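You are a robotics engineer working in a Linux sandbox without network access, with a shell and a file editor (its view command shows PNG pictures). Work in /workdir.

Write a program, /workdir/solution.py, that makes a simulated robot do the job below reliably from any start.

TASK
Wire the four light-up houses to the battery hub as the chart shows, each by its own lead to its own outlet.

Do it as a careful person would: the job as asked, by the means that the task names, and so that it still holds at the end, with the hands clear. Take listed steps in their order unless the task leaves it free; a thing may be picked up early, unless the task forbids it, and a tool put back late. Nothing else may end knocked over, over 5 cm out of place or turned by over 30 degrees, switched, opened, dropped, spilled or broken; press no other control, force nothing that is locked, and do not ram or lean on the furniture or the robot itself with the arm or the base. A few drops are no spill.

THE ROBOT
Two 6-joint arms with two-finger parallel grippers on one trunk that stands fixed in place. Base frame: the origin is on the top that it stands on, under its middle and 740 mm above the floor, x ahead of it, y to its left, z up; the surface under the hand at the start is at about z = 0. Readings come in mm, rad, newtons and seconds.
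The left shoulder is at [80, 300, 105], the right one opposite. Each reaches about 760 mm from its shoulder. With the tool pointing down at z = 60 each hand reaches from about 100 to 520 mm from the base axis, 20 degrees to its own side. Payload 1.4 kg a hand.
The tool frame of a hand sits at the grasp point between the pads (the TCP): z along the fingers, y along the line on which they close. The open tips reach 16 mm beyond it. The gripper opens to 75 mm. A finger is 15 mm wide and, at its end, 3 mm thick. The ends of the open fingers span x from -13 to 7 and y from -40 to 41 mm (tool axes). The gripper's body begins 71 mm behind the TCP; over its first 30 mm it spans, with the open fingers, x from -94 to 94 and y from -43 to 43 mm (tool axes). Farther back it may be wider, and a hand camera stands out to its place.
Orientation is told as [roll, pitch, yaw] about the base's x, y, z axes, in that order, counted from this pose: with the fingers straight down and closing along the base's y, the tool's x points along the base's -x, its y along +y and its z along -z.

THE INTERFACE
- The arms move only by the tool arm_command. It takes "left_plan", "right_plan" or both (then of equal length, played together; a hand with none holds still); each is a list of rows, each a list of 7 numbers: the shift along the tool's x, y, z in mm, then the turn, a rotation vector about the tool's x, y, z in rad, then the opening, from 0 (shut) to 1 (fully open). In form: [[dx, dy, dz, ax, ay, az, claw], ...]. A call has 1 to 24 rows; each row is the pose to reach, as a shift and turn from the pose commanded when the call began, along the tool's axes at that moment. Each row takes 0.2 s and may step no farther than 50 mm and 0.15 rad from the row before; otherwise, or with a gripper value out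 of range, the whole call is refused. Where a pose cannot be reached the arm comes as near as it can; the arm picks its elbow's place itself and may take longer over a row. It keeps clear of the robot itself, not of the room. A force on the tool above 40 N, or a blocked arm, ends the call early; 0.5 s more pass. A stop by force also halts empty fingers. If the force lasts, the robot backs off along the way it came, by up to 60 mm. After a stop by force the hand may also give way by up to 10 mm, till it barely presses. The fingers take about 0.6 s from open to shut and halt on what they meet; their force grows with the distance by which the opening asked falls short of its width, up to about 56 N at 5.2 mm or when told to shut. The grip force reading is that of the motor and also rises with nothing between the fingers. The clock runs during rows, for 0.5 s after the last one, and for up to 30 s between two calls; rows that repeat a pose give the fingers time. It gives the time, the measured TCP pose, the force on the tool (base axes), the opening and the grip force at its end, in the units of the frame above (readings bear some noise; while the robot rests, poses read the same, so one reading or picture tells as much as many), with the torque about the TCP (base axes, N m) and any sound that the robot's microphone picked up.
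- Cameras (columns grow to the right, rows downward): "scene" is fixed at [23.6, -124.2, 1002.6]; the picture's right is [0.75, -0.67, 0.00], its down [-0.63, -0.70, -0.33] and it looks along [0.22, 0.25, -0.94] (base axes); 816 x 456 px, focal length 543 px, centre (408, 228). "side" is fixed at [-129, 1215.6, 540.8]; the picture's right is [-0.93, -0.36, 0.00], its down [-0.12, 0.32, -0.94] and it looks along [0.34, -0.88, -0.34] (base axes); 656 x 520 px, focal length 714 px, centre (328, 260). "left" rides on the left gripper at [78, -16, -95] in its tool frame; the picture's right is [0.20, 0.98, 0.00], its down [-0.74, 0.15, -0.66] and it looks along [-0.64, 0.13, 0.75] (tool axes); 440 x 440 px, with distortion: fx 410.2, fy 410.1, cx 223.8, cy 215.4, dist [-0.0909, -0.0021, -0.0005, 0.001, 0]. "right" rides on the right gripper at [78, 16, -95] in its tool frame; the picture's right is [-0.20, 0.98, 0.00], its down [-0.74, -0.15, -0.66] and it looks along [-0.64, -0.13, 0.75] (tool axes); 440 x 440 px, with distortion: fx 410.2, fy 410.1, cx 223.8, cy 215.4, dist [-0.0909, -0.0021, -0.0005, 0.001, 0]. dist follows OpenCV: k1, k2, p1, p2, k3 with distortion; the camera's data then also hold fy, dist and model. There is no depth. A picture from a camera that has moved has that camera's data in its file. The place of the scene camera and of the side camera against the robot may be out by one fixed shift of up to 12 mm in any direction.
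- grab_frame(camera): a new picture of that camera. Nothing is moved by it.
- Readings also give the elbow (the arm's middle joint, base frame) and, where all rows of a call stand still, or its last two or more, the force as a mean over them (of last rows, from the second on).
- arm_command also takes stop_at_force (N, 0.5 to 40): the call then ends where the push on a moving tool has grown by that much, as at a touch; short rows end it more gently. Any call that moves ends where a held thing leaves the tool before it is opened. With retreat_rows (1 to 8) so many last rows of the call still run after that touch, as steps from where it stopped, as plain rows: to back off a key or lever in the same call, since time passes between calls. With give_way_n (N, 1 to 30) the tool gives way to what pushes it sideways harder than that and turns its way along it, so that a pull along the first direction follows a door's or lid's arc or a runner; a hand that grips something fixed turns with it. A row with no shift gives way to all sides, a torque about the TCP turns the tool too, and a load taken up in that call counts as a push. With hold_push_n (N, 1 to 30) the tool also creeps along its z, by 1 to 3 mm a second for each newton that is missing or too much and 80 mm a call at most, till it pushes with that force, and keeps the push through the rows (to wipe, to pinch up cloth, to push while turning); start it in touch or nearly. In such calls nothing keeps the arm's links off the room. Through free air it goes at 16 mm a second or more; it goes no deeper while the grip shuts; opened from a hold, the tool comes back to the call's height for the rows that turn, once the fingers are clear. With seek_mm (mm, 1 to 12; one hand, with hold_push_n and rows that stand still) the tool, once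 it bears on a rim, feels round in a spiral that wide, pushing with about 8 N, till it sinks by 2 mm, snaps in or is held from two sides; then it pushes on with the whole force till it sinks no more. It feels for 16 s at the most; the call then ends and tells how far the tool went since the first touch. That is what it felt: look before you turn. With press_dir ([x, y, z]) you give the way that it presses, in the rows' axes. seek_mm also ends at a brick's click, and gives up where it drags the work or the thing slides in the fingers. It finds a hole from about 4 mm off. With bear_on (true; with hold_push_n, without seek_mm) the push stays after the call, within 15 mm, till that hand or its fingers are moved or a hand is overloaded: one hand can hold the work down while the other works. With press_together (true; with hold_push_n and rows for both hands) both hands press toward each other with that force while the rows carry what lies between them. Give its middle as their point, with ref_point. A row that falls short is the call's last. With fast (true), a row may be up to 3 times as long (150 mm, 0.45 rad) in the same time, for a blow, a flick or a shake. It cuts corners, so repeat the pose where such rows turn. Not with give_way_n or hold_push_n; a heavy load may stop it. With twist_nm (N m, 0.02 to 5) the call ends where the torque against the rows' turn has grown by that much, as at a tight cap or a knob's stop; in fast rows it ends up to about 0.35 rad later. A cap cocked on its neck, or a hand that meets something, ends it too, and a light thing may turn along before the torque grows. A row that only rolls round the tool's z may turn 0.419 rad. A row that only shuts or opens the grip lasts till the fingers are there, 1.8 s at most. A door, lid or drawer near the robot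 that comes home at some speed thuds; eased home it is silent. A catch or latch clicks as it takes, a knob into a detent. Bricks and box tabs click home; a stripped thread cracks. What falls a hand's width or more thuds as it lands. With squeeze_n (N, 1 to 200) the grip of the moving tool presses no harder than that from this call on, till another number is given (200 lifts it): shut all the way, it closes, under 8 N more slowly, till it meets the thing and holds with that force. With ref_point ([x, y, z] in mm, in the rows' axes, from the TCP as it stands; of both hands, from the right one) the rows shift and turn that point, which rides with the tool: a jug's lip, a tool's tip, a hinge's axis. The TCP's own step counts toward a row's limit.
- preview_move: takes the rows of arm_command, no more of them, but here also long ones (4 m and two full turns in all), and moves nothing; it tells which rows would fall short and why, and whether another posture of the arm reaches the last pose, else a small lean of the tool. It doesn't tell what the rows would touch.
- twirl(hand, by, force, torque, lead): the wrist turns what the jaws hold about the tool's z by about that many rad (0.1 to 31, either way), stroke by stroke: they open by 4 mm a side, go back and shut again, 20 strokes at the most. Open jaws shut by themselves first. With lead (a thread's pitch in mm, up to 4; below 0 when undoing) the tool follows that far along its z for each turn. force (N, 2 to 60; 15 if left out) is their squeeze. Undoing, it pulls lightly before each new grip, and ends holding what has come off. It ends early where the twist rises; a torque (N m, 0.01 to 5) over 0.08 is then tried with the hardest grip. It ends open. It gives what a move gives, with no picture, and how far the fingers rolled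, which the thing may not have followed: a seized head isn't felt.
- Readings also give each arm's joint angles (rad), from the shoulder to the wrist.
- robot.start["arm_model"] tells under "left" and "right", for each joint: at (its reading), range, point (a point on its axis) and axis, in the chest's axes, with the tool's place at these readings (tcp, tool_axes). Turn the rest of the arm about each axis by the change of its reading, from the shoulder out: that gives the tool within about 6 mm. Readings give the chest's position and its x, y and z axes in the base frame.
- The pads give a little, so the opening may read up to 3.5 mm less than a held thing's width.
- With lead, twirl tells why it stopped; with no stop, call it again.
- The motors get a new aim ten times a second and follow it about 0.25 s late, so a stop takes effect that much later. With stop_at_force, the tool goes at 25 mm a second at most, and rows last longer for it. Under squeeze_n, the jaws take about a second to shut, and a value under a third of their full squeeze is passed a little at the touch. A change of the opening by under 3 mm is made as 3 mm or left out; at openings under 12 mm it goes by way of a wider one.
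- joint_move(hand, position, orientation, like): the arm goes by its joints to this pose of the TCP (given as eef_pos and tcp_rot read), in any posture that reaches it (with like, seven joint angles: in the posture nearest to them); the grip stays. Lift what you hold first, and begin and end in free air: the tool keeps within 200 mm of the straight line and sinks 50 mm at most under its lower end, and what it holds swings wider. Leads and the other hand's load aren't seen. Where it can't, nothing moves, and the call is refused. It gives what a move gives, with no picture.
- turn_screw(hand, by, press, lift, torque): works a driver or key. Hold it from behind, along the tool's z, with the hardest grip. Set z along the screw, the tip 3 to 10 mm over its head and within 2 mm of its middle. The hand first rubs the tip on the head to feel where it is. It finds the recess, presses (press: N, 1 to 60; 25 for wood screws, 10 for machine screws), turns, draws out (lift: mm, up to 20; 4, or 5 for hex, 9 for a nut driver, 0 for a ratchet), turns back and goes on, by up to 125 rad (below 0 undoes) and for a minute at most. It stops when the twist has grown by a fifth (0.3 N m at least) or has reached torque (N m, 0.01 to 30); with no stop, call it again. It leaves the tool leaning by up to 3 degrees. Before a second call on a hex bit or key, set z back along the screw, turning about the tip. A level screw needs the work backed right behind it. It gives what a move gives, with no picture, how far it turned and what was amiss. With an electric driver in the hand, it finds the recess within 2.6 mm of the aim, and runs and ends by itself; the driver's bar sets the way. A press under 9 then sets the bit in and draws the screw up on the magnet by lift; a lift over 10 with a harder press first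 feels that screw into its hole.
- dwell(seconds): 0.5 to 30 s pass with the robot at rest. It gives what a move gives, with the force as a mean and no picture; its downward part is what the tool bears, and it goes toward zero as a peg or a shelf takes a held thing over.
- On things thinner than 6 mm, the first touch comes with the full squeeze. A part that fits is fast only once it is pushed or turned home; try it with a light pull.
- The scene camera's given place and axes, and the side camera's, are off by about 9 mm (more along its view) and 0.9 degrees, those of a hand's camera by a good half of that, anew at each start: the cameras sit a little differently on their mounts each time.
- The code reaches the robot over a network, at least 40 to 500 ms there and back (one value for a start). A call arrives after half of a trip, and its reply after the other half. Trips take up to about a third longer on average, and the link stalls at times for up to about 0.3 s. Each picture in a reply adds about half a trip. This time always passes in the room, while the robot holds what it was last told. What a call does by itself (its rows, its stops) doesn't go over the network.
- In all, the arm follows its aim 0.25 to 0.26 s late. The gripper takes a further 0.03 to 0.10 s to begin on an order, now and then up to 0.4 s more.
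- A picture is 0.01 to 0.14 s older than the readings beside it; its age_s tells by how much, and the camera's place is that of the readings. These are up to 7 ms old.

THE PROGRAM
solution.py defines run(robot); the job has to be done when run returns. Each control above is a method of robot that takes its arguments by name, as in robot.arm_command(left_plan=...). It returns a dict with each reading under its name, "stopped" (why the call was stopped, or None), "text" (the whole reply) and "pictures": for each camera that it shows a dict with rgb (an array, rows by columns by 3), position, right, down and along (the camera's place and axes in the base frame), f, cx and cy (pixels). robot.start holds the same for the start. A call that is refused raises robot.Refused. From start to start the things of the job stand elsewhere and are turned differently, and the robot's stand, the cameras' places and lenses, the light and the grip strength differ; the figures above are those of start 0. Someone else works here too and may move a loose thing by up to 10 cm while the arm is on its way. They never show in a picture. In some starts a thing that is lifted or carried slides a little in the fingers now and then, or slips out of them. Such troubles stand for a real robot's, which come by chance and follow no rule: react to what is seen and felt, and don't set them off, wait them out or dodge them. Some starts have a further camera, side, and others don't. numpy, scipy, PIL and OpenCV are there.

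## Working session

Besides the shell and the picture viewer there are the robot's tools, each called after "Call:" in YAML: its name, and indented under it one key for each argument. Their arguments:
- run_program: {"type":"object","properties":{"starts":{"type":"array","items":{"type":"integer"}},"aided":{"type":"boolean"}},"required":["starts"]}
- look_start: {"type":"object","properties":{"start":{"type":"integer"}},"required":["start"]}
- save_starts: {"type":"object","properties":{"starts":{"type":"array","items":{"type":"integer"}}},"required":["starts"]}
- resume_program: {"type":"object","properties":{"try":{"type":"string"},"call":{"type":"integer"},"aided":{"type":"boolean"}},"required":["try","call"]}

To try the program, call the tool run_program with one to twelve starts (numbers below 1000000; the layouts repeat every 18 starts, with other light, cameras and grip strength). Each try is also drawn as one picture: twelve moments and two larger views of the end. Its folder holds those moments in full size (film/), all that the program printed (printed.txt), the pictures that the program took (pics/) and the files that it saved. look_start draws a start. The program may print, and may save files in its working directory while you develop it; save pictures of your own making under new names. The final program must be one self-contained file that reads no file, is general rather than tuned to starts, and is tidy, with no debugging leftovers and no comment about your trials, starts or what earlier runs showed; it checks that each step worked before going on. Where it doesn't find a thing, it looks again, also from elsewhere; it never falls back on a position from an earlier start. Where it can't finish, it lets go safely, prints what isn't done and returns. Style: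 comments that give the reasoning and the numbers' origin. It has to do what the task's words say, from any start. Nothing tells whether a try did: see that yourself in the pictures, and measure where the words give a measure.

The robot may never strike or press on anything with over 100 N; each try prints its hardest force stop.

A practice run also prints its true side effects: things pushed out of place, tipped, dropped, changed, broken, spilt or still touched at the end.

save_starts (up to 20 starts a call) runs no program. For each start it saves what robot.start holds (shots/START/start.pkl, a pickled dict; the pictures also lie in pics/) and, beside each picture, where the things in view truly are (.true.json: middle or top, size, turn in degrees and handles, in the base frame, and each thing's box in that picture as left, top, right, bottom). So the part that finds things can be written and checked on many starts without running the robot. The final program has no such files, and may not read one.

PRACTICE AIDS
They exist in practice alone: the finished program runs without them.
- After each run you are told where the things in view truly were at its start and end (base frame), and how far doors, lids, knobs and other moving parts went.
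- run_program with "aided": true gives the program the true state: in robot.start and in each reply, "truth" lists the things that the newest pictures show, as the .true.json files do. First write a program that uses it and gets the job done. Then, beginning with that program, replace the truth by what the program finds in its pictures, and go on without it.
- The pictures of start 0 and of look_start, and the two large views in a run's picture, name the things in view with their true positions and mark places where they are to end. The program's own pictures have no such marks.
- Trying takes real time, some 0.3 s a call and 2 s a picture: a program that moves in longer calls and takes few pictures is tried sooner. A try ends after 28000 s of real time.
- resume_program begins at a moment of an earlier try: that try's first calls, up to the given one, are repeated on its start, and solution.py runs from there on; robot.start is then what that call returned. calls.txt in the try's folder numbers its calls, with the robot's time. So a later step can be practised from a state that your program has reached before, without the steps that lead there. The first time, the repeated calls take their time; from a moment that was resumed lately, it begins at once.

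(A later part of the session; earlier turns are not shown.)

```bash
cd /workdir && cat parts/h_job.py | head -520
```

```text
# ---------------------------------------------------------------- the wiring

class Grip:
    """A way to take a plug by its flanks, or a cord. The fingers tilt toward the pin
    (or, turned, toward the cord) and may lean aside to keep off a plinth."""
    PLUG_IN_TILT = 0.5      # less, and the fingers' beaks meet the house; more, and the camera nears the table

    def __init__(self, tilt, turned=False, lean=0.0, opening=34):
        # The fingertips end by the body's middle, their lowest corner 3.6 mm over the table: above the cords.
        hand = hand_pose([2 * np.cos(tilt) - 16 * np.sin(tilt) - 1.6, 0,
                          16 * np.cos(tilt) + 7 * np.sin(tilt) - 3.9 + 8 * abs(lean)], 0, tilt)
        self.facing = Pose(R=rot(Z * np.pi * turned))
        self.tool = self.facing @ Pose(R=rot(X * lean)) @ hand
        self.held = (self.facing @ hand).inv()      # the pads roll the plug square to them
        self.opening = opening
        self.plugs_in = tilt == self.PLUG_IN_TILT and not turned
        self.cost = 3 * abs(lean) + (34 - opening) / 16 + (self.PLUG_IN_TILT - tilt) + 0.3 * turned
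        self.name = f"tilt {tilt} turned {turned} lean {lean} open {opening}"  # DEBUG

    def on(self, plug, up=0, along=0):
        return (plug @ Pose(X * along) @ self.tool).moved(Z * up)

    def over(self, plug):
        """From here the camera has the plug just above the fingertips."""
        return self.on(plug, 42).moved(-15 * (plug @ self.facing).R[:, 0])


GRIPS = [Grip(tilt, turned, lean, opening) for tilt in (0.5, 0.3, 0.1) for turned in (False, True)
         for lean, opening in ((0, 34), (0, 26), (-0.15, 26), (0.15, 26), (-0.3, 26), (0.3, 26))]
PLAIN_GRIP = GRIPS[0]
# A cord lies lower than a plug's middle, so that these bring the fingertips down to the table.
CORD_GRIPS = [Grip(tilt, turned, 0, 17) for tilt in (0.3, 0.1, 0.5) for turned in (False, True)]

# The pin is 9 mm long. Its detent is met at 3 mm and gives way at 5.6 at the latest.
PIN_LENGTH, PIN_ENTERED, PIN_HOME = PIN_TIP - PLUG_FRONT, 1.8, 7.3


class Job:
    def __init__(self, robot):
        self.room = Room()
        self.hands = Hands(robot, self.room)
        self.held = None            # a held plug's pose in the tool's frame
        self.order = []             # the leads in the order of wiring
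        self.lead = None            # the one whose turn it is
        self.colour = None          # the one in hand, or about to be
        self.last_seen = None       # its plug's pose when it last lay on the table
        self.tries = 0              # since a plug went in
        self.clearings = {}         # by colour: moves to make way for this lead
        self.chance = np.random.default_rng(0)

    # ---- looking

    def survey(self):
        for arm in self.hands.arms:
            arm.move(Pose(arm.pose.p + [-30, 0, 35], rot(-Y * 0.25) @ arm.pose.R))
            for retry in range(4):
                if arm.eye is None:
                    arm.move(hand_pose(arm.kin.base + [250, -60 * retry * np.sign(arm.kin.base[1]), 140], 0, 0.15))
                    arm.find_camera()
            if arm.eye is None:
                raise Trouble(f"the {arm.side} camera does not show the fingers")
        self.hands.park(self.hands.arms[1])
        self.hands.busy = self.hands.arms[0]
        find_fixtures(self.hands, self.room)
        read_chart(self.hands, self.room)

    def sight(self, view, fixture, guess):
        """The fit of a fixture in this view."""
        fit = fit_shape(view, fixture.shape, guess, spread_of([3, 3, 3, 0.02, 0.02, 0.02]), (8, 6, 4, 3, 2, 2))
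        if fit.support < 0.8:
            fits = search(view, fixture.shape, [guess.moved(Y * y) for y in (-10, 10)])
            fit = max([fit] + [f for f in fits if norm(f.pose.p - guess.p) < 35], key=lambda f: f.support * min(f.count, 60))
        taken = [(fit.pose @ s.home).at(part) for s in self.room.sockets if s.fixture is fixture and s.filled
                 for part in (PLUG_BODY, PLUG_BOOT)]
        fit = fit_shape(view.hiding(taken, 3), fixture.shape, fit.pose, spread_of([3, 3, 3, 0.03, 0.03, 0.03]), (3, 2, 2))
        log("    sight", show(fit.pose), round(fit.support, 2), fit.count)
        if fit.support < 0.62 or fit.count < 30:
            raise Trouble("a socket could not be made out")
        return fit

    def check_hold(self, arm, view, fresh=False):
        """Is the plug still held, and how? The pads fix its y, its roll and its yaw."""
        if not 11.5 < arm.width < 15.5:
            raise Trouble(f"the {self.colour} plug is not held well: the fingers are {arm.width:.1f} mm apart")
        shape, guess = held_shape(self.colour, view.tool), view.tool @ self.held
        known = fit_shape(view.whole, shape, guess, spread_of([0.1] * 3 + [0.002] * 3), (2,))
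        best = known
        if fresh or known.support < 0.75:
            free = spread_of([3, 0.15, 3, 0.03, 0.08, 0.015], guess.R)
            best = fit_shape(view.whole, shape, guess, free, (6, 4, 3, 2, 2))
            if best.support < 0.7:
                begins = [guess @ Pose([x, 0, z], rot(Y * pitch))
                          for x, z, pitch in itertools.product((-5, 0, 5), (-3, 0, 3), (-0.25, 0, 0.25))]
                best = max([best] + [fit_shape(view.whole, shape, b, free, (6, 4, 3, 2, 2)) for b in begins],
                           key=lambda fit: fit.support)
        # A white plug before a white plinth shows few edges: only a clearly better fit means that it slid.
        if fresh or best.support > known.support + 0.15:
            self.held = view.tool.inv() @ best.pose
        log("    hold", show(PLAIN_GRIP.tool @ self.held), "w", arm.width, "known", round(known.support, 2), "best", round(best.support, 2), best.count, when=best is not known)

    def inspect(self, view, socket, guess):
        """Sees from the free hand whether a plug is in the socket and how deep;
        gives its pose and the fixture's fit."""
        fixture = self.sight(view, socket.fixture, guess)
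        seat = fixture.pose @ socket.home
        along = spread_of([2, 0.5, 0.5, 0.05, 0.02, 0.02], seat.R)
        fit = max((fit_shape(view, seated_shape(socket.colour), seat @ Pose(-X * out), along, (4, 3, 2, 2))
                   for out in (0, 3.5, 7)), key=lambda f: f.support)
        inside = sample(view.likeness(socket.colour), view.project(fit.pose.at(box((-12, -4, 3), (8, 4, 7))))).mean()
        socket.filled = fit.support > 0.45 and inside > 0.4
        socket.depth = PIN_LENGTH + (seat.inv() @ fit.pose).p[0] if socket.filled else 0.0
        socket.checked = True
        log("  inspect", socket.colour, socket.name, show(seat.inv() @ fit.pose), "support", round(fit.support, 2), fit.count, "inside", round(float(inside), 2))
        return fit.pose, fixture

    # ---- choosing

    def room_for(self, arm, grip, plug, but=None):
        """The clearance of this grip on a plug at this pose; very low if the arm
        cannot reach it, and 15 mm farther."""
        poses = [grip.on(plug), grip.over(plug)]
        outward = level(arm.kin.base, arm.kin.bearing(plug.p)).R[:, 0]
        if any(arm.kin.solve(pose.moved(15 * outward))[1] < 0.12 for pose in poses):
            return -99
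        clearance = self.hands.clearance(arm, grip.opening, but)
        return min(clearance(pose) for pose in poses)

    def sockets_for(self, arm, colour):
        return [s for s in self.room.open_sockets(colour) if arm.kin.solve(PLAIN_GRIP.on(s.seat))[1] > 0.15]

    def resting_place(self, arm, held, start, but=None, taken=()):
        """A spot and a heading at which this hand can lay a plug down, and a hand that
        reaches its socket can take it up with the plain grip. A plug that only makes
        way for another lead may do without the latter, but has to get clear."""
        room, colour = self.room, self.colour
        spots, costs = room.parking(colour, start, self.order[:self.order.index(colour)])
        costs += sum(room.crowding(c, spots) * (0.4 if c == colour else 1.4) for c in COLOURS)
        costs += sum(20 * (np.linalg.norm(spots - place.p, axis=1) < 45) for place in taken)
        if colour != self.lead:
            costs += 20 * (room.exposure([self.lead], spots) > 0.35)
        seats = np.array([s.seat.p for s in room.open_sockets(colour)])
        options = [(cost + np.linalg.norm(seats - spot, axis=1).min() / 300 + 0.4 * abs(wrap(heading - start.heading))
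                    + 0.5 * self.whim(), level(spot, heading))
                   for spot, cost in zip(spots, costs) if cost < 20 for heading in np.arange(-6, 7) * 0.3]
        takers = [a for a in self.hands.arms if self.sockets_for(a, colour)]
        clearance = self.hands.clearance(arm, 34, but)
        makeshift, limit = None, np.inf if colour == self.lead or taken else 6
        for cost, place in sorted(options, key=lambda option: option[0]):
            if cost > limit:
                break
            hand = place @ held.inv()
            if clearance(hand) > 10 and arm.kin.solve(hand)[1] > 0.15 and arm.kin.solve(hand.moved(Z * 60))[1] > 0.05:
                # The cord may turn the plug a little once it is let go.
                if any(norm(place.p - a.kin.base) < 460 and all(
                        self.room_for(a, PLAIN_GRIP, place @ Pose(R=rot(Z * turn)), but) > 8 for turn in (-0.35, 0.35))
                        for a in takers):
                    return place
                if makeshift is None and colour != self.lead and self.room_for(arm, PLAIN_GRIP, place, but) > 15:
                    makeshift, limit = place, cost + 0.7
        return makeshift

    def choose(self, plugs):
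        """Of one lead's plugs the one to take next, the hand, the grip and the socket;
        no socket if the plug is to be laid down again."""
        options, room = [], self.room
        for plug, arm, grip in itertools.product(plugs, self.hands.arms, GRIPS):
            clearance = self.room_for(arm, grip, plug.pose, plug)
            if clearance < -1:
                continue
            # A stretched arm is the less exact.
            cost = (grip.cost + 0.5 * max(0, 5 - clearance) + max(0, norm(plug.pose.p - arm.kin.base) - 460) / 40
                    + room.before_row(plug.pose.p) / 150 + 0.2 * (arm is not self.hands.busy) + 2 * self.whim())
            options.append((cost + 3, plug, arm, grip, None))
            for socket in self.sockets_for(arm, plug.colour) if grip.plugs_in and plug.colour == self.lead else []:
                # The lead's other plug should neither end up under this one nor be dragged along.
                apart = np.array([norm((socket.seat.at(-X * 15) - p.pose.p)[:2]) for p in plugs if p is not plug])
                options.append((cost + norm(socket.seat.p - plug.pose.p) / 400 + norm(socket.seat.p - arm.kin.base) / 200 - 2
                                + sum(4 * ramp(apart, 55, 25) + 2 * ramp(apart, 280, 440)), plug, arm, grip, socket))
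        for cost, plug, arm, grip, socket in sorted(options, key=lambda option: option[0])[:25 if self.colour == self.lead else 8]:
            if socket or self.resting_place(arm, grip.held, plug.pose, plug):
                log("CHOOSE", plug.colour, plug.pose.p.round(), round(np.degrees(plug.pose.heading)), arm.side, grip.name, socket and socket.name, round(cost, 1))
                return plug, arm, grip, socket
        log("NOTE no grip", [(p.pose.p.round(), round(np.degrees(p.pose.heading))) for p in plugs])
        return None

    def whim(self):
        """A chance cost that grows with the vain tries, so that they are not just repeated."""
        return max(0, self.tries - 2) * self.chance.random()

    # ---- handling

    def close_on(self, arm, grip, pose, locate, but, landing=0, **options):
        """From over a plug, goes down round it by sight and shuts the fingers. If they
        land off its middle, they comb along it from there. Gives the plug's pose."""
        def go(up, along, opening, enough):
            nonlocal pose
            for _ in range(4):
                if self.hands.clearance(arm, opening, but)(grip.on(pose, up, along)) < -4:
                    raise Trouble(f"there is no room for the fingers by the {self.colour} plug")
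                arm.move(grip.on(pose, up, along), 60, opening)
                seen = locate(arm.look(), pose)
                pose = pose.toward(seen, 0.6 if norm(seen.p - pose.p) < 6 else 1)       # one fit is 2 mm off along the view
                miss = pose.R.T @ (grip.on(pose, up, along).p - arm.pose.p)
                log("   down", up, along, "miss", miss.round(1), np.degrees(rotvec(pose.R.T @ grip.on(pose).R @ arm.pose.R.T @ pose.R)).round(1))
                if (abs(miss) < enough).all():
                    return
            if miss[2] < -5:
                raise Trouble(f"the fingers do not get down by the {self.colour} plug")

        # Still above the plug, the fingers are centred, lest one come down on it.
        go(19, landing, max(grip.opening, 26), [4, max(1.5, (grip.opening - 22) / 4), 4])
        if landing:
            go(0, landing, grip.opening, [4, 3, 1.5])
        go(0, 0, grip.opening, [2, 3.5, 1.4])
        arm.fingers(0, **options)
        return pose

    def take_hold(self, arm, grip, pose):
        self.held = Pose((arm.pose.inv() @ pose).p * [1, 0, 1], grip.held.R)
        self.check_hold(arm, arm.look(), True)

    def pick(self, arm, plug, grip):
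        def locate(view, pose):
            fit = fit_plug(view, plug.colour, pose)
            if fit.rating < 0.7:
                fit = max([fit] + [f for f in find_plugs(view, plug.colour) if norm(f.pose.p - pose.p) < 15
                                   and abs(wrap(f.pose.heading - pose.heading)) < 1], key=lambda f: f.rating)
            log("     fit", fit.pose.p.round(1), round(np.degrees(fit.pose.heading)), round(float(fit.rating), 2), fit.count)
            if fit.count < 25:      # the fingers hide it
                return pose
            if fit.rating < 0.4:
                raise Trouble(f"the {plug.colour} plug is no longer where it was")
            # It lies level, unless one end rests on a cord.
            pitch = -np.arcsin(fit.pose.R[2, 0])
            return level(fit.pose.p, fit.pose.heading) @ Pose(R=rot(Y * pitch * ramp(abs(pitch), 0.04, 0.1)))

        over = grip.over(plug.pose)
        self.hands.travel(arm, over, 75 if self.hands.clearance(arm, 75, plug)(over) > 5 else max(grip.opening, 26), plug)
        view = arm.look()
        self.last_seen = plug.pose
        if plug not in self.room.note(view):
            self.room.drop(plug)
            raise Trouble(f"the {plug.colour} plug is no longer where it was")
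        if self.room_for(arm, grip, plug.pose, plug) < -3:
            raise Trouble(f"the {plug.colour} plug needs another grip")
        self.room.drop(plug)
        clearance = self.hands.clearance(arm, grip.opening)

        def within_reach(pose):
            return clearance(pose) > -1 and arm.kin.solve(pose, arm.q)[1] > 0.1
< truncated lines 252-253 >
... where no cord crosses.
        cords = crossings(view, plug.colour, plug.pose)
        landing = min((at for at in (0, -5, 5, -10, 10, -15, 15, -20)
                       if at == 0 or within_reach(grip.on(plug.pose, 0, at))),
                      key=lambda at: ramp(abs(cords - at), 12, 6).sum() + abs(at) / 15 + self.whim())
        log("NOTE cords", cords, "landing", landing, when=len(cords))
        pose = self.close_on(arm, grip, plug.pose, locate, None, landing)
        for socket in self.room.sockets:
            socket.checked = False
        self.take_hold(arm, grip, pose)
        # Drawn back first, it comes out from under a cord or a seated plug.
        back = arm.pose.moved(Z * 3 - 35 * pose.R[:, 0])
        covered = any(s.filled and norm((s.seat.p - pose.p)[:2]) < 55 for s in self.room.sockets)
        if ((cords > landing).any() or covered) and within_reach(back):
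            arm.move(back, 80)
        arm.move(arm.pose.moved(Z * 50), 120)
        self.check_carried(arm)

    def check_carried(self, arm):
        view = arm.look()
        self.check_hold(arm, view, True)
        # If laying it down afresh has not helped, the cord may yet slide off on the way.
        if self.colour == self.lead and self.tries < 5 and caught_cord(view, self.colour, view.tool @ self.held):
            raise Trouble(f"another cord hangs on the {self.colour} plug")

    def let_go(self, arm, opening=31):
        """Takes the strain off, opens just wide enough to clear a neighbour, and rises."""
        with contextlib.suppress(Trouble):
            arm.move(arm.pose, learn=False)
        self.held = None
        arm.fingers(opening, squeeze_n=200)
        ahead = arm.pose.R[:, 2] * [1, 1, 0]
        arm.move(arm.pose.moved(Z * 48 - 35 * ahead), 100)

    def lay_down(self, arm):
        """The cord may drag the lead's other plug to the chosen spot, so the hand looks
        first, and feels whether the plug gets down to the table."""
        taken = []
        for _ in range(3):
            place = self.resting_place(arm, self.held, self.last_seen, None, taken)
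            if place is None:
                break
            log("  lay at", place.p, round(np.degrees(place.heading)))
            goal = place @ self.held.inv()
            # Coming in pin first leaves the cord trailing straight behind.
            above = goal.moved(Z * 40 - 25 * place.R[:, 0])
            self.hands.travel(arm, above)
            view = arm.look()
            self.room.note(view.hiding([(view.tool @ self.held).at(part) for part in (PLUG_BODY, PLUG_BOOT)], 8))
            taken.append(place)
            if all(norm(p.pose.p - place.p) > 32 for p in self.room.plugs):
                arm.move(goal.moved(Z * 0.5), 70, learn=False)
                log("  laid high by", (arm.pose.p - goal.p).round(1))
                # A cord under it keeps it 4 mm up, a plug 15.
                if arm.pose.p[2] < goal.p[2] + 7:
                    self.let_go(arm)
                    self.room.plugs.append(Plug(self.colour, place))
                    self.room.note(arm.look())
                    return
                arm.move(above, 100)
            log("NOTE spot taken")
        raise Trouble(f"there is no place to lay the {self.colour} plug")

    def cord_to_plug(self):
        """Poses along the lead's cord, up to a plug that cannot be made out or taken."""
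        room, colour = self.room, self.lead
        boot = level(-X * (PIN_TIP + 8), np.pi)
        known = [s.seat for s in room.sockets if s.colour == colour and s.filled] + [p.pose for p in room.loose(colour)]
        if not room.missing(colour):
            plugs = room.loose(colour)
            return follow_cord(self.hands, room, colour, plugs[self.tries % len(plugs)].pose @ boot, 170)[::-1]
        if known:
            return follow_cord(self.hands, room, colour, known[0] @ boot, CORD_LENGTH)
        cord = room.cells[(room.cords[colour] > 0.8) & (room.before_row(room.cells) > 60)]
        return follow_cord(self.hands, room, colour, Pose(self.chance.choice(cord)), CORD_LENGTH, np.pi) if len(cord) else []

    def draw_out(self):
        """Pinches the lead's cord near such a plug and drags that into the open."""
        def locate(view, pose):
            found, score = on_cord(view, colour, pose, 9.6, 0.4)
            log("     cord", found.p.round(1), round(np.degrees(found.heading)), round(score, 2))
            return found if score > 0.3 else pose

        room, colour, missing = self.room, self.lead, self.room.missing(self.lead)
        path = self.cord_to_plug()
        if missing and not room.missing(colour):
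            return      # it has turned up on the way
        spots, options = room.open_spots(), []
        for back, pose in list(enumerate(path[::-1]))[4:30:2]:
            costs = (abs(np.linalg.norm(spots - pose.p, axis=1) - 110) / 20 + 2 * room.exposure(self.order[:self.order.index(colour)], spots)
                     - (np.linalg.norm(spots - path[-1].p, axis=1) - norm(pose.p - path[-1].p)) / 30)
            for socket in room.sockets:
                if socket.colour == colour and socket.filled:       # the rest of the cord has to stay slack
                    costs += 99 * (np.linalg.norm(spots - socket.seat.p, axis=1) > CORD_LENGTH - 100 - back * CORD_STEP)
            cost = back / 10 + sum(room.crowding(c, pose.p[None])[0] * (1 if c == colour else 3) for c in COLOURS)
            options += [(cost + costs[k] + self.whim(), pose, spots[k]) for k in costs.argsort()[:6] if costs[k] < 50]
        for (_, pose, spot), grip, arm in itertools.product(sorted(options, key=lambda option: option[0]), CORD_GRIPS, self.hands.arms):
            if self.room_for(arm, grip, pose) > 4 and self.room_for(arm, grip, Pose(spot + Z * 15, pose.R)) > 4:
                break
        else:
            hunt(self.hands, room, colour, 99, None, 0.7 * np.sin(2 * self.tries))
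            raise Trouble(f"no hand can get at the {colour} cord")
        log("CHOOSE cord", colour, "end", path[-1].p.round(), "at", pose.p.round(), "to", spot, arm.side, grip.name)
        self.hands.travel(arm, grip.over(pose), 26)
        pose, score = on_cord(arm.look(), colour, pose, 16, 0.5)
        if score < 0.3:
            raise Trouble(f"the {colour} cord is not where it seemed to be")
        for socket in room.sockets:
            socket.checked = False
        # Held this lightly, the cord slips before it tears or draws its other plug.
        pose = self.close_on(arm, grip, pose, locate, None, squeeze_n=8)
        log("NOTE pinched", arm.width)
        if arm.width < 0.3:     # on a cord the pads read 1 mm apart
            raise Trouble(f"the fingers missed the {colour} cord")
        arm.move(arm.pose.moved(Z * 20), 60)
        arm.move(grip.on(Pose(spot + Z * 10, pose.R)), 60)
        self.let_go(arm, 17)
        room.plugs = [p for p in room.plugs if p.colour != colour]
        self.last_seen = Pose((path[-1].p + pose.p) / 2)

    def plug_in(self, arm, socket):
        """Lines the pin up by sight, feels it in lightly and pushes it home."""
        def goal(gap, offset=0):
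            return fixture @ socket.home @ Pose(-X * (gap + PIN_LENGTH) + offset) @ self.held.inv()

        fixture, aside = socket.fixture.pose, np.zeros(3)
        approach = goal(90, Z * 25)
        self.hands.travel(arm, approach)
        if norm(arm.pose.p - approach.p) > 25:      # friction leaves it 10 mm off
            raise Trouble(f"a cord holds the {socket.colour} plug back")
        self.check_carried(arm)
        for attempt in range(6):
            if self.hands.clearance(arm, 14, socket)(socket.seat @ self.held.inv()) < -3:
                raise Trouble(f"the {socket.colour} plug sits askew in the fingers")
            for step, (gap, up) in enumerate([(40, 12)] * (attempt == 0) + [(18, 0)] + [(5, 0)] * 6):
                arm.move(goal(gap, Z * up + aside), 150 if gap > 20 else 50)
                fixture, tip = self.pin_tip(arm, socket, fixture)
                astray = norm((tip - aside)[1:])
                if gap == 5 and (astray < 0.5 + 0.1 * step or astray > 15):
                    break
            if astray > 5:
                break
            since, seat = arm.q, fixture @ socket.home @ Pose(aside)
            self.press(arm, seat, since, [(-3, 0), (-2, 0), (-1, 0), (-1, 0), (0, 0), (1, 1), (2, 1.5), (3, 2), (3, 2),
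                                          (3, 2), (4, 3), (5, 4), (6.5, 5.5), (8, 7), (8, 7), (8, 7)])
            tip = self.pin_tip(arm, socket, fixture)[1]
            if tip[0] > PIN_ENTERED and norm(tip[1:]) < 4.5:
                return self.push_home(arm, socket, fixture, since)
            log("NOTE missed", tip.round(1))
            # The socket takes the pin from 2.4 mm off. Aim against the miss; where none shows, try round about.
            miss = tip[1:] if norm(tip[1:]) > 1.5 else 4 * np.array([np.sin(2.4 * attempt), np.cos(2.4 * attempt)])
            aside = np.r_[0, np.clip(0.5 * aside[1:] - 0.45 * miss, -2.5, 2.5)]
        arm.move(goal(40), 80)
        raise Trouble(f"the {socket.colour} plug did not find {socket.name}")

    def pin_tip(self, arm, socket, fixture):
        """The fixture's pose, and the place of the held plug's tip from the socket's mouth."""
        view = arm.look()
        self.check_hold(arm, view)
        plug = view.tool @ self.held
        fixture = self.sight(view.hiding([plug.at(part) for part in (PLUG_BODY, PLUG_PIN, PLUG_BOOT)], 3),
                             socket.fixture, fixture).pose
        tip = ((fixture @ socket.home).inv() @ plug).at(X * PIN_TIP) - X * PLUG_FRONT
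        log("   tip", tip.round(1), np.degrees(rotvec(((fixture @ socket.home).inv() @ plug).R)).round(1))
        return fixture, tip

    def press(self, arm, seat, since, rows):
        """Each row: how deep to aim the pin, and with what force along it."""
        aims = [arm.bent(seat @ Pose(X * (depth - PIN_LENGTH)) @ self.held.inv(), seat.R[:, 0] * force,
                         seat.at(X * PLUG_FRONT), since) for depth, force in rows]
        try:
            arm.play(aims)
        except Trouble:
            pass        # the arm takes a hard push for a block and eases off; the picture tells how far it got

    def push_home(self, arm, socket, fixture, since):
        """With the pin in the socket's mouth: short pushes, each harder, until it is home."""
        socket.filled = True
        try:
            for peak in (30, 36, 42):
                self.press(arm, fixture @ socket.home, since,
                           [(PIN_LENGTH, share * peak) for share in (0.3, 0.5, 0.75, 0.95, 1, 0.8, 0.5, 0.25, 0.1, 0.1)])
                log("   pushed", peak)
                if self.pin_tip(arm, socket, fixture)[1][0] > PIN_HOME:
                    break
        finally:
            self.let_go(arm)
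        view = arm.look()
        self.hands.calibration.learn(view, socket.fixture, self.inspect(view, socket, fixture)[1])
        socket.checked = False
        if socket.depth < PIN_HOME:
            raise Trouble(f"the {socket.colour} plug is not home in {socket.name}")
        self.tries = 0

    def push_again(self, socket):
        """Takes hold of a plug that sticks in its socket but is not home."""
        def locate(view, pose):
            return self.inspect(view, socket, pose @ socket.home.inv())[0]

        self.colour = socket.colour
        arm = min(self.hands.arms, key=lambda a: norm(socket.seat.p - a.kin.base))
        self.hands.travel(arm, PLAIN_GRIP.over(socket.seat), PLAIN_GRIP.opening, socket)
        pose = locate(arm.look(), socket.seat)
        if socket.filled and socket.depth < PIN_HOME:
            pose = self.close_on(arm, PLAIN_GRIP, pose, locate, socket)
            self.last_seen = pose
            self.take_hold(arm, PLAIN_GRIP, pose)
            fixture = self.pin_tip(arm, socket, pose @ socket.home.inv())[0]
            self.push_home(arm, socket, fixture, arm.kin.solve(arm.pose.moved(-X * 5), arm.q)[0])

    # ---- the whole job

    def free_hand(self):
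        """After a setback: lays down what is still held, and gets the fingers off the table."""
        arm = self.hands.busy
        if self.held is not None and 11.5 < arm.width < 15.5 and arm.pose.p[2] > 35:
            try:
                return self.lay_down(arm)
            except Trouble:
                if arm.width > 11.5:
                    arm.move(arm.pose.moved(-X * max(0, 70 - self.room.before_row(arm.pose.p))), 80)
                    arm.move(arm.pose.moved(Z * (PLUG_HALF + 3 - (arm.pose @ self.held).p[2])), 60, learn=False)
        if self.held is not None:
            self.last_seen = arm.pose @ self.held
        if self.held is not None or (arm and arm.pose.p[2] < 50):
            self.let_go(arm)

    def move_one_plug(self):
        """One lead is finished before the next is begun, and the others' plugs are
        first moved from where its cord will lie: so the leads don't tangle."""
        room = self.room
        colours = [c for c in COLOURS if room.open_sockets(c)]
        if self.lead not in colours or self.tries > 8:
            for colour in colours:
                hunt(self.hands, room, colour, 4)
            order = sorted(room.lead_order(colours), key=lambda c: c == self.lead)
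            self.order = [c for c in COLOURS if c not in colours] + order
            self.lead, self.last_seen, self.tries, self.clearings = order[0], None, 0, dict.fromkeys(COLOURS, 0)
        if self.last_seen:
            hunt(self.hands, room, self.colour, 3, self.last_seen.p * [1, 1, 0], 0.7 * np.sin(2 * self.tries))
        self.last_seen = choice = None
        # The last lead to be wired is moved first, so that it lies lowest.
        for self.colour in self.order[:self.order.index(self.lead):-1]:
            in_way = [p for p in room.loose(self.colour) if room.exposure([self.lead], [p.pose.p])[0] > 0.5]
            if in_way and self.clearings[self.colour] < 4:
                choice = self.choose(in_way)
                self.clearings[self.colour] += 1 if choice else 2
                if choice:
                    break
        else:
            self.colour = self.lead
            hunt(self.hands, room, self.lead, 3, None, 0.7 * np.sin(2 * self.tries))
            self.tries += 1
            choice = self.choose(room.loose(self.lead)) if self.tries % 5 else None
        if choice is None:
            return self.draw_out()
        plug, arm, grip, socket = choice
        self.pick(arm, plug, grip)
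        if socket:
            self.plug_in(arm, socket)
        elif self.held is not None:
            self.lay_down(arm)

    def check_fixture(self, fixture, turn):
        sockets = [s for s in self.room.sockets if s.fixture is fixture]
        view = self.hands.look_at(np.mean([s.seat.p for s in sockets], axis=0), 220, (0.15, 0.3, 0.45),
                                  fixture.pose.heading, turn, 0.3)
        if view is None:
```

```bash
cd /workdir && sed -n 248,256p parts/h_job.py; echo ......; sed -n 515,580p parts/h_job.py; cat parts/f_room.py
```

```text
        clearance = self.hands.clearance(arm, grip.opening)

        def within_reach(pose):
            return clearance(pose) > -1 and arm.kin.solve(pose, arm.q)[1] > 0.1

        # The fingertips cover 20 mm of the plug's length; they land where no cord crosses.
        cords = crossings(view, plug.colour, plug.pose)
        landing = min((at for at in (0, -5, 5, -10, 10, -15, 15, -20)
                       if at == 0 or within_reach(grip.on(plug.pose, 0, at))),
......

    def check_fixture(self, fixture, turn):
        sockets = [s for s in self.room.sockets if s.fixture is fixture]
        view = self.hands.look_at(np.mean([s.seat.p for s in sockets], axis=0), 220, (0.15, 0.3, 0.45),
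                                  fixture.pose.heading, turn, 0.3)
        if view is None:
            raise Trouble("there is no place to look at a socket from")
        for socket in sockets:
            self.inspect(view, socket, fixture.pose)

    def wire(self):
        sockets, setbacks, most = self.room.sockets, 0, 0
        for _ in range(100):
            try:
                self.free_hand()
                shallow = [s for s in sockets if s.filled and s.depth < PIN_HOME]
                if shallow and setbacks % 4 < 3:
                    self.push_again(shallow[0])
                elif not all(s.filled for s in sockets):
                    self.move_one_plug()
                elif not all(s.checked for s in sockets):
                    self.check_fixture(min((s.fixture for s in sockets if not s.checked), key=lambda f: f.pose.p[1]),
                                       0.3 * np.sin(2 * setbacks))
                elif shallow:
                    self.push_again(shallow[0])
                else:
                    return
            except Trouble as trouble:
                print("setback:", trouble)
                log("SETBACK", trouble)
                setbacks += 1
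            home = sum(s.depth >= PIN_HOME for s in sockets)
            if home > most:
                setbacks, most = 0, home
            if setbacks > 16:
                return

    def finish(self):
        for _ in range(3):
            try:
                self.free_hand()
                if self.hands.busy:
                    self.hands.park(self.hands.busy)
            except Trouble as trouble:
                print("setback:", trouble)
        undone = [f"{s.colour} lead to {s.name}" for s in self.room.sockets if s.depth < PIN_HOME]
        if undone or not self.room.sockets:
            print("not done:", ", ".join(undone) or "no lead is wired")
        else:
            print("all eight plugs are home")


def run(robot):
    job = Job(robot)
    try:
        job.survey()
        job.wire()
    except Trouble as trouble:
        print("gave up:", trouble)
    job.finish()

# ---------------------------------------------------------------- what is known of the table

class Fixture:
    """The hub or a house."""

    def __init__(self, shape):
        self.shape, self.pose, self.weight = shape, None, 0
        self.front = np.zeros((0, 3))       # colours seen on a house's front

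    def blocks(self):
        if self.shape is hub_shape:
            return [(self.pose, (0, -HUB_HALF, 0), (HUB_DEPTH, HUB_HALF, FIXTURE_TOP))]
        return [(self.pose, (0, -PLINTH_HALF, 0), (PLINTH_DEPTH, PLINTH_HALF, FIXTURE_TOP)),
                (self.pose, (FRONT_X, -FRONT_HALF, 0), (PLINTH_DEPTH, FRONT_HALF, EAVES_Z)),
                (self.pose, (FRONT_X, -FRONT_HALF / 2, 0), (PLINTH_DEPTH, FRONT_HALF / 2, RIDGE_Z))]


class Socket:
    def __init__(self, name, fixture, place, colour):
        self.name, self.fixture, self.colour = name, fixture, colour
        self.home = Pose(place - X * PLUG_FRONT)        # a seated plug, in the fixture's frame
        self.filled = False     # a plug sticks in it
        self.depth = 0.0        # how far its pin is in
        self.checked = False    # seen so since the hands last moved a lead

    @property
    def seat(self):
        return self.fixture.pose @ self.home


class Plug:
    """A plug that lies loose; sureness tells how clearly its two ends were told apart."""

    def __init__(self, colour, pose, sureness=0.2):
        self.colour, self.pose, self.sureness = colour, pose, sureness

    def update(self, fit):
        if self.pose.R[:, 0] @ fit.pose.R[:, 0] > -0.5:
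            self.pose, self.sureness = fit.pose, max(self.sureness, fit.sureness)
        elif fit.sureness >= self.sureness:
            self.pose, self.sureness = fit.pose, fit.sureness
        else:
            self.pose, self.sureness = fit.reverse, self.sureness - fit.sureness


class Room:
    # The arms' bases and the pole of the scene camera between them.
    STAND = [(Pose([60, y, 0]), (-60, -60, 0), (60, 60, 170)) for y in (-300, 300)] + [
        (Pose(), (-60, -50, 0), (45, 50, 900))]

    def __init__(self):
        self.hub, self.houses, self.sockets, self.plugs = None, [], [], []
        self.span = (-np.inf, np.inf)       # the stretch of table, in y, that the job takes up
        self.cells = np.array(list(itertools.product(range(100, 481, 5), range(-800, 801, 5), [3])), float)
        self.cords = {colour: np.zeros(len(self.cells)) for colour in COLOURS}

    @property
    def fixtures(self):
        return self.houses + [self.hub] * (self.hub is not None)

    def open_sockets(self, colour):
        return [s for s in self.sockets if s.colour == colour and not s.filled]

    def missing(self, colour):
        return len(self.loose(colour)) < len(self.open_sockets(colour))

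    def loose(self, colour):
        return [p for p in self.plugs if p.colour == colour]

    def exposure(self, colours, points):
        """From 0 to 1: how surely one of these leads, once wired, covers these points.
        Its cord springs into a bow before its sockets: half an ellipse, give or take 45 mm."""
        inside = np.full(len(points), -np.inf)
        for colour in colours:
            a, b = (s.seat.at(-X * PIN_TIP) for s in self.sockets if s.colour == colour)
            depth = np.sqrt(max(2 * (CORD_LENGTH / np.pi) ** 2 - norm(b - a) ** 2 / 4, 0))
            angle = np.linspace(0, np.pi, 20)
            bow = (a + b) / 2 + np.outer(np.cos(angle), b - a) / 2 - np.outer(np.sin(angle), X * depth)
            outline = np.float32(np.vstack([bow, a + 99 * X, b + 99 * X])[:, :2])
            inside = np.maximum(inside, [cv2.pointPolygonTest(outline, tuple(p[:2]), True) for p in np.array(points).tolist()])
        return ramp(inside, -65, -25)

    def open_spots(self):
        """A grid of places for a plug in the open, between the row and the robot."""
        spots = self.cells[(self.cells[:, :2] % 20 == 0).all(axis=1)] * [1, 1, 0] + Z * PLUG_HALF
        spots = spots[(abs(self.before_row(spots) - 165) < 90) & (spots[:, 1] > self.span[0] + 70) & (spots[:, 1] < self.span[1] - 70)]
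        for pose, _, _ in self.STAND:
            spots = spots[np.linalg.norm(spots - pose.p, axis=1) > 170]
        return spots

    def crowding(self, colour, points):
        """How much of this lead's cord was last seen round each point: 1 for a cord through it."""
        cord = self.cells[self.cords[colour] > 0.5]
        return np.exp(-(np.linalg.norm(points[:, None] - cord, axis=2) / 25) ** 2).sum(axis=1) / 12

    def parking(self, colour, start, earlier):
        """Free spots to which a plug may be moved from this pose, and what speaks against
        each: the bows of the leads that are wired earlier, the way there, and its cord
        being drawn over other plugs or shoved among the things beyond the row's ends."""
        middle, half, spots = np.mean(self.span), np.ptp(self.span) / 2, self.open_spots()
        for socket in self.sockets:
            if socket.filled and socket.colour == colour:
                spots = spots[np.linalg.norm(spots - socket.seat.p, axis=1) < 0.7 * CORD_LENGTH]
        fold = -start.R[:, 0] * CORD_LENGTH / 2
        cords = np.linspace(spots, start.p + fold, 12)
        costs = (8 * self.exposure(earlier, spots) + np.linalg.norm(spots - start.p, axis=1) / 100
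                 + np.maximum(abs(spots[:, 1] + fold[1] - middle) - half, 0) / 50)
        for other in self.plugs:
            if norm(other.pose.p - start.p) > 10:
                apart = np.linalg.norm(cords - other.pose.p, axis=2)
                costs += 20 * (apart[0] < 45) + (0.4 if other.colour == colour else 1.2) * ramp(apart.min(axis=0), 50, 25)
        return spots, costs

    def lead_order(self, colours):
        """Loose plugs have to make way for each lead's bow. Gives the order with the least of that."""
        wired = [c for c in COLOURS if c not in colours]

        @functools.cache
        def effort(colour, earlier):
            return sum(self.exposure(earlier, [p.pose.p])[0] * (1 + self.parking(colour, p.pose, [*wired, *earlier])[1].min(initial=9))
                       for p in self.loose(colour))

        costs = {order: sum(effort(c, frozenset(order[:k])) for k, c in enumerate(order)) for order in itertools.permutations(colours)}
        log("NOTE orders", [(''.join(c[0] for c in o), round(float(costs[o]), 1)) for o in sorted(costs, key=costs.get)[:4]])
        return list(min(costs, key=costs.get))

    def drop(self, plug):
        self.plugs = [p for p in self.plugs if p is not plug]

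    def before_row(self, points):
        """How far these points lie before the faces with the sockets."""
        faces = np.array(sorted((f.pose.p for f in self.fixtures), key=lambda p: p[1]))
        return np.interp(points[..., 1], faces[:, 1], faces[:, 0]) - points[..., 0]

    def obstacles(self, but=None):
        """A function that gives points' distances from all that a hand must not meet."""
        blocks = self.STAND + [b for f in self.fixtures for b in f.blocks()]
        plugs = [p.pose for p in self.plugs if p is not but] + [s.seat for s in self.sockets if s.filled and s is not but]
        blocks += [(pose, -half, half) for pose in plugs
                   for half in np.array([(PLUG_FRONT, PLUG_HALF, PLUG_HALF), (PIN_TIP, 3, 3)])]
        if np.isfinite(self.span).all():
            # Other things stand beyond the row's ends, none higher than a house's eaves.
            blocks += [(Pose(Y * self.span[0]), (120, -900, 0), (900, 0, EAVES_Z)),
                       (Pose(Y * self.span[1]), (120, 0, 0), (900, 900, EAVES_Z)),
                       (self.hub.pose, (110, -900, 0), (300, 900, 400))]       # the chart and the wall
        low, high = (np.array([b[k] for b in blocks], float) for k in (1, 2))
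        axes = np.array([b[0].R for b in blocks])
        centres = np.array([b[0].at(c) for b, c in zip(blocks, (low + high) / 2)])

        def distances(points):
            out = abs((points - centres[:, None]) @ axes) - (high - low)[:, None] / 2
            return (np.linalg.norm(np.maximum(out, 0), axis=2) + np.minimum(out.max(axis=2), 0)).min(axis=0)
        return distances

    @staticmethod
    def plain(view, points):
        """Would a plug that lay at these points show whole and large enough?"""
        points = np.atleast_2d(points)
        near = (points - view.pose.p) @ view.pose.R[:, 2] < view.f[0] / 1.1
        return near & view.sees(points[:, None] + box((-20, -20, 0), (20, 20, 0))[::2]).all(axis=1) & view.sees(points)

    def note(self, view):
        """Brings the loose plugs and the cords up to date from a picture, and
        gives the plugs that it shows."""
        shown = []
        depth = (self.cells - view.pose.p) @ view.pose.R[:, 2]
        seen = view.sees(self.cells) & (depth > 50) & (depth < 400) & (self.before_row(self.cells) > 15)
        uv = view.project(self.cells[seen])
        for colour in COLOURS:
            if seen.any():
                self.cords[colour][seen] = sample(cv2.dilate(view.strands(colour), np.ones((5, 5))), uv)
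            wanted = len(self.open_sockets(colour)) if self.sockets else 2
            found = [f for f in find_plugs(view, colour) if self.may_be_loose(view, f, colour)] if wanted else []
            found = sorted(found, key=lambda fit: -fit.rating)[:wanted]
            old, new = self.loose(colour), []
            for fit in found:
                plug = min(old, key=lambda p: norm(p.pose.p - fit.pose.p), default=None)
                if plug is not None and norm(plug.pose.p - fit.pose.p) < 20:
                    old.remove(plug)
                    plug.update(fit)
                else:
                    plug = Plug(colour, fit.pose, fit.sureness)
                new.append(plug)
            shown += new
            # If that makes too many, the one nearest to a newcomer is where that has come from.
            old.sort(key=lambda p: -min([norm(p.pose.p - f.pose.p) for f in found] or [0]))
            new += [p for p in old if not self.plain(view, p.pose.p)[0]]
            self.plugs = [p for p in self.plugs if p.colour != colour] + new[:wanted]
            log("   note", colour, [(f.pose.p.round(), round(np.degrees(f.pose.heading)), round(float(f.rating), 2), f.count) for f in found], when=found)
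        return shown

    def may_be_loose(self, view, fit, colour):
        """Whole plugs rate over 0.8, bits of white things up to 0.7."""
        place = fit.pose.p
        return (fit.rating > (0.72 if colour == "white" else 0.6) and fit.count > 30 and self.before_row(place) > 0
                and self.span[0] - 60 < place[1] < self.span[1] + 60
                and not any(norm(view.project(s.seat.p) - view.project(place)) < 10 * view.scale(s.seat.p)
                            for s in self.sockets if s.filled and s.colour == colour))


# ---------------------------------------------------------------- getting about

class Hands:
    """Both arms; one works while the other waits out of its way."""
    TRAVEL_Z = 85       # a held plug clears the plinths, and has not far to fall

    def __init__(self, robot, room):
        self.room, self.arms = room, [Arm(robot, side) for side in ("left", "right")]
        self.calibration = Calibration(self.arms)
        self.busy = None

    def clearance(self, arm, opening, but=None):
        """A function that gives a pose's clearance; the hand may come to rest turned
        by two degrees about its fingertips."""
        points, distances = hand_points(arm.mount, opening), self.room.obstacles(but)
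        doubt = 0.035 * np.linalg.norm(points - Z * 16, axis=1)
        return lambda pose: float((distances(pose.at(points)) - doubt).min())

    def way(self, arm, goal, opening, but=None):
        """The stops on the shortest clear way to a pose, or None."""
        clearance = self.clearance(arm, max(opening, arm.width), but)
        needed = min(8, clearance(arm.pose), clearance(goal)) - 2
        lowest = self.TRAVEL_Z if norm((goal.p - arm.pose.p)[:2]) > 60 else 0

        def by_ways(pose):
            shifts = {(dx, 0, max(0, z - pose.p[2])) for dx in (0, -70, 70) for z in (lowest, 135, 185)}
            return [pose.moved(shift) for shift in sorted(shifts) if arm.kin.solve(pose.moved(shift))[1] > 0.02] or [pose]

        def clear(stops):
            q = arm.q
            for a, b in zip([arm.pose] + stops, stops):
                try:
                    route = arm.kin.route(a, q, b, 200)
                except Trouble:
                    return False
                q = route[-1]
                if any(clearance(arm.kin.forward(step)[0]) < needed for step in route):
                    return False
            return True

        middle = [[], [hand_pose(arm.kin.base + [270, 0, 150], 0, 0.3)]]
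        ways = [[a] * (norm(a.p - arm.pose.p) > 5) + m + [b] * (norm(b.p - goal.p) > 5) + [goal]
                for a, m, b in itertools.product(by_ways(arm.pose), middle, by_ways(goal))]
        ways.sort(key=lambda stops: sum(norm(a.p - b.p) + 10 for a, b in zip([arm.pose] + stops, stops)))
        return next((stops for stops in ways[:60] if clear(stops)), None)

    def travel(self, arm, goal, opening=None, but=None):
        """Takes a hand to a pose, first parking the other."""
        if self.busy not in (None, arm):
            self.park(self.busy)
        opening = arm.opening if opening is None else opening
        stops = self.way(arm, goal, opening, but)
        if stops is None:
            raise Trouble(f"no clear way for the {arm.side} hand")
        self.busy = arm
        for stop in stops:
            arm.move(stop, opening=opening)
        log("  travel", arm.side, len(stops), "legs to", goal.p.round(), "miss", (arm.pose.p - goal.p).round(1))

    def park(self, arm):
        """High over its own side of the table."""
        out = np.sign(arm.kin.base[1])
        self.travel(arm, hand_pose(arm.kin.base + [190, 170 * out, 200], 0.7 * out, 0.35))
        self.busy = None

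    def look_at(self, point, distance=250, tilts=(0.15, 0.3, 0.0, 0.45), heading=None, turn=0.0, above=0.33, opening=75,
                arms=None):
        """A view with this point above the picture's middle (by that tangent), where
        the fingers don't hide it; along the heading if there is one, else along the arm."""
        options = []
        for arm, (rank, tilt), aside, farther in itertools.product(arms or self.arms, enumerate(tilts), np.arange(-6, 7) / 4, (0, 80)):
            if heading is None or abs(aside) < 0.8:
                axes = hand_pose(point, turn + aside + (arm.kin.bearing(point) if heading is None else heading), tilt).R
                ray = arm.eye.R @ [0, -above, 1] / np.hypot(above, 1)
                pose = Pose(point - axes @ (arm.eye.p + (distance + farther) * ray), axes)
                cost = 0.4 * rank + abs(aside) * (1 if heading is None else 3) + 1.2 * (arm is not self.busy) + farther / 10
                options.append((cost, arm, pose))
        clearances, vain = {arm: self.clearance(arm, opening) for arm in self.arms}, 0
        for _, arm, pose in sorted(options, key=lambda option: option[0]):
            if vain < 3 and clearances[arm](pose) > 10 and arm.kin.solve(pose)[1] > 0.05 and self.way(arm, pose, opening):
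                try:
                    self.travel(arm, pose, opening)
                    return arm.look()
                except Trouble as trouble:
                    log("SETBACK in look", trouble)
                    vain += 1
        return None
```

```bash
cd /workdir && cat parts/g_survey.py; cat dev/brief.sh; cat dev/x_debug.py; cat dev/build.py
```

```text
# ---------------------------------------------------------------- the survey

def tones(view, points):
    """The colours at those of the points that are seen, as logs against the table."""
    uv = view.project(points[view.sees(points)])
    return np.stack([sample(m, uv) for m in (view.red, view.blue, view.light)], -1) if len(uv) else np.zeros((0, 3))


def note_fixtures(hands, room, view, place):
    """Looks for the hub and the houses round a place; true fits have a support
    over 0.8, false ones under 0.5."""
    guesses = [Pose(place * [1, 1, 0] + Y * y) for y in (-80, -40, 0, 40, 80)]
    fits = [(fit, shape) for shape in (hub_shape, house_shape) for fit in search(view, shape, guesses, (-0.14, 0, 0.14))
            if fit.support > 0.7 and fit.count > 70 and fit.shares.get(0, 0) > 0.5]
    log(" row", place, [(s.__name__[:3], f.pose.p.round(), round(f.support, 2), f.count) for f, s in fits])
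    for fit, shape in fits:
        if shape is hub_shape:
            fixture = room.hub = room.hub or Fixture(shape)
        else:
            known = [h for h in room.houses if norm((h.pose.p - fit.pose.p) * [0.6, 1, 0]) < 45]
            fixture = known[0] if known else Fixture(shape)
            room.houses += [] if known else [fixture]
            fixture.front = np.vstack([fixture.front, tones(view, fit.pose.at(patch(X * FRONT_X, 0, 84, 30, 28, 15)))])
        fixture.weight = max(fixture.weight, fit.count * fit.support)
        hands.calibration.learn(view, fixture, fit)


def find_fixtures(hands, room):
    """Sweeps the far side of the table, first to the left, then to the right,
    and again along other lines until the hub and four houses are seen."""
    def complete():
        return room.hub is not None and len(room.houses) == 4

    def look(place, heading=0.0, arms=None):
        view = hands.look_at(place, 245, (0.15, 0.3, 0.45), heading, above=0.12, arms=arms)
        if view:
            note_fixtures(hands, room, view, place)
            views.append(view)

    views = []
    # The hands can plug in up to x = 480 or so; a look takes in 100 mm to either side.
    for x, first in ((430, 300), (400, 250), (460, 250), (430, 275)):
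        for ys in (range(first, 801, 100), range(first - 100, -701, -100)):
            for y in ys:
                if not complete() and min([abs(f.pose.p[1] - y) for f in room.fixtures] or [0]) < 260:
                    look(np.array([x, y, SOCKET_Z]))
    if not complete():
        raise Trouble("the hub and four houses were not all found")
    for fixture in room.fixtures:
        if fixture.weight < 130 or (fixture is not room.hub and len(fixture.front) < 120):
            look(fixture.pose.at(Z * SOCKET_Z))
    places = [f.pose.p[1] for f in room.fixtures]
    room.span = (min(places) - 115, max(places) + 115)
    # Each hand looks at the hub from two sides, which sets the joints' errors apart.
    for arm in sorted(hands.arms, key=lambda a: a is not hands.busy):
        for heading in (0, 0.8 * np.sign(arm.kin.bearing(room.hub.pose.p))):
            look(room.hub.pose.at(Z * SOCKET_Z), heading, [arm])
    for view in views:
        view.arm.place(view)
        room.note(view)
    log("fixtures", [(f.pose.p.round(), round(np.degrees(f.pose.heading), 1), round(f.weight), len(f.front)) for f in room.fixtures])
    log("errors", hands.calibration.state[:18].reshape(2, 9) * ([57.3] * 6 + [1] * 3))


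def best_match(scores):
    """The column for each row, each used once, and its lead over the next best match."""
    totals = sorted((sum(scores[k, c] for k, c in enumerate(order)), order)
                    for order in itertools.permutations(range(4)))
    return totals[-1][1], totals[-1][0] - totals[-2][0]


def read_row(view, row, houses):
    """How well a row of the chart fits each house, each colour and each number;
    all zero where its field is hidden."""
    icon, name, bar, square = (row.at(patch(0, *field, 9)) for field in (CHART_ICON, CHART_NAME, CHART_BAR, CHART_SQUARE))
    scores = np.zeros((3, 4))
    if view.sees(icon).mean() > 0.6 and view.sees(name).mean() > 0.3:
        # Against the table, the paper round the name is a little redder and lighter.
        tone = tones(view, icon).mean(axis=0) - np.median(tones(view, name), axis=0) + [0.15, -0.05, 0.5]
        scores[0] = [-np.sum(((tone - house.front.mean(axis=0)) * [2, 2, 1]) ** 2) for house in houses]
    if view.sees(bar).mean() > 0.3:
        scores[1] = [sample(view.likeness(c), view.project(bar[view.sees(bar)])).mean() for c in COLOURS]
    if view.sees(square).all():
        scores[2] = [fit_shape(view, lambda v, p, lines=lines: [lines(v, p)], row, spread_of([0.7] * 3 + [0.01] * 3),
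                               (2, 2)).support for lines in CHART_DIGITS.values()]
    return scores


def read_chart(hands, room):
    """Reads which house takes which lead and which outlet, looking from more
    places until each of the three columns is beyond doubt."""
    chart = room.hub.pose @ Pose([210, -170, 90], rot(Y * 0.5))
    scores = np.zeros((4, 3, 4))
    for along, turn in ((180, 0), (180, 0), (60, 0), (220, -0.3), (150, 0.3), (300, 0), (-50, 0), (220, 0.3)):
        view = hands.look_at(chart.at([0, along, 75]), 500, (0.7, 0.8, 0.6), room.hub.pose.heading, turn, 0.22, 0)
        fits = view and search(view, chart_shape, [chart.moved(Y * y) for y in range(-160, 161, 80)])
        log(" chart", fits and (fits[0].pose.p.round(), round(fits[0].support, 2), fits[0].count))
        # Shifted by one row, the fit's support is 0.8 at the most.
        if not fits or fits[0].support < 0.87 or fits[0].count < 150:
            continue
        chart = fits[0].pose
        view = view.hiding([pose.at(box(low, high)) for house in room.houses for pose, low, high in house.blocks()], 3)
        scores += [read_row(view, chart @ Pose(row), room.houses) for row in CHART_ROWS]
        (houses, colours, numbers), leads = zip(*(best_match(scores[:, k]) for k in range(3)))
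        log("  ", houses, colours, numbers, np.round(leads, 2))
        if min(leads) > 0.3:
            for house, colour, number in zip(houses, colours, numbers):
                house, colour = room.houses[house], COLOURS[colour]
                room.sockets += [Socket(f"outlet {number + 1}", room.hub, outlet(number + 1), colour),
                                 Socket("its house", house, Z * SOCKET_Z, colour)]
                print(f"{colour} lead: outlet {number + 1} to the house at y = {house.pose.p[1]:.0f}")
            return
    raise Trouble("the chart could not be read")


def hunt(hands, room, colour, looks, near=None, turn=0.0):
    """Looks over the table, first where this lead was last seen, until all its
    loose plugs are known or so many looks are used up."""
    spots = room.cells[(room.cells[:, :2] % 20 == 0).all(axis=1)] + Z * 4.5
    spots = spots[(room.before_row(spots) > 8) & (spots[:, 1] > room.span[0] - 40) & (spots[:, 1] < room.span[1] + 40)]
    middle = room.hub.pose.at([-150, 50, 0])
    while room.missing(colour) and len(spots) and looks:
        hints = [p.pose.p for p in room.loose(colour)] or [middle]
        cord = room.cells[room.cords[colour] > 0.6]
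        apart = np.linalg.norm(spots[:, None] - spots, axis=2)
        worth = np.exp(-np.linalg.norm(spots - (hints[0] if near is None else near), axis=1) / 120)
        if len(cord) and near is None:
            worth += 0.5 * np.exp(-np.linalg.norm(spots[:, None] - cord, axis=2).min(axis=1) / 60)
        best = ((apart < 70) @ worth).argmax() if near is None else worth.argmax()
        view = hands.look_at(spots[best], turn=turn)
        done, near = apart[best] < 30, None
        log(" hunt", colour, spots[best], view is not None)
        if view:
            room.note(view)
            done |= room.plain(view, spots)
            looks -= 1
        spots = spots[~done]


def follow_cord(hands, room, colour, start, length, swing=0.6):
    """Poses along a cord from this one on, look by look, up to its end or this length."""
    path, goes_on = [start], True
    for look in range(8):
        view = goes_on and hands.look_at(path[-1].at(X * 30) * [1, 1, 0], 290, turn=0.4 * np.sin(2 * look))
        if not view:
            break
        room.note(view)
        more, goes_on = trace_cord(view, colour, path[-1], swing)
        onward = list(itertools.takewhile(lambda pose: room.before_row(pose.p) > 5, more))
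        if onward:
            path, swing = path[:-1] + onward, 0.6
        goes_on = goes_on and len(onward) == len(more) and len(path) * CORD_STEP < length
        log(" follow", colour, len(onward), path[-1].p.round(), goes_on)
    return path
#!/bin/bash
# brief.sh run [from-time [to-time]]
awk -v a=${2:-0} -v b=${3:-99999} '$1>=a && $1<=b' runs/$1/log.txt | grep -e CHOOSE -e SETBACK -e inspect -e 'lay at' -e 'pushed [^3]' -e 'pushed 3[^0]' -e NOTE -e follow | sed 's/turned False //; s/lean 0 //; s/open 34 //; s/shift 0.0 //; s/tilt 0.5 //; s/  */ /g' | cut -c1-130 | uniq -f2
import pickle,time
np.set_printoptions(suppress=True,precision=2,linewidth=250)
LOG=open('log.txt','w');CLOCK=[0.0];NV=[0];VF=open('views.pkl','wb')
def log(*a,when=True):
    if when:
        s=' '.join(str(x) for x in a).replace('array','').replace('np.float64','').replace('np.int64','')
        for _ in range(4): s=s.replace('  ]',']').replace('[ ','[').replace(',  ',', ').replace('., ',',').replace('.]',']').replace('([','[').replace('])',']')
        LOG.write(f"{CLOCK[0]:5.0f} v{NV[0]-1:<3} {s}\n");LOG.flush()
def show(p): return f"{p.p.round(1)} {np.degrees(rotvec(p.R)).round(1)}"
_look,_take=Arm.look,Arm.take
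def look(self):
    v=_look(self);NV[0]+=1
    pickle.dump((f"{NV[0]-1} {self.side[0]} t{CLOCK[0]:.0f}",v.rgb.clip(0,255).astype(np.uint8),v.pose.p,v.pose.R,v.tool.p,v.tool.R,v.f,v.c,v.dist,float(self.width)),VF);VF.flush()
    return v
def take(self,r):
    CLOCK[0]=r['clock'];_take(self,r)
Arm.look,Arm.take=look,take
import glob,sys,re
s=''.join(open(f).read() for f in sorted(glob.glob('/workdir/parts/*.py')))
if len(sys.argv)==1: s=''.join(l for l in s.splitlines(True) if not re.match(r'\s*log\(',l) and '# DEBUG' not in l)
for f in sys.argv[1:]: s+='\n\n'+open(f).read()
open('/workdir/solution.py','w').write(s.rstrip()+'\n')
compile(s,'solution.py','exec')
```

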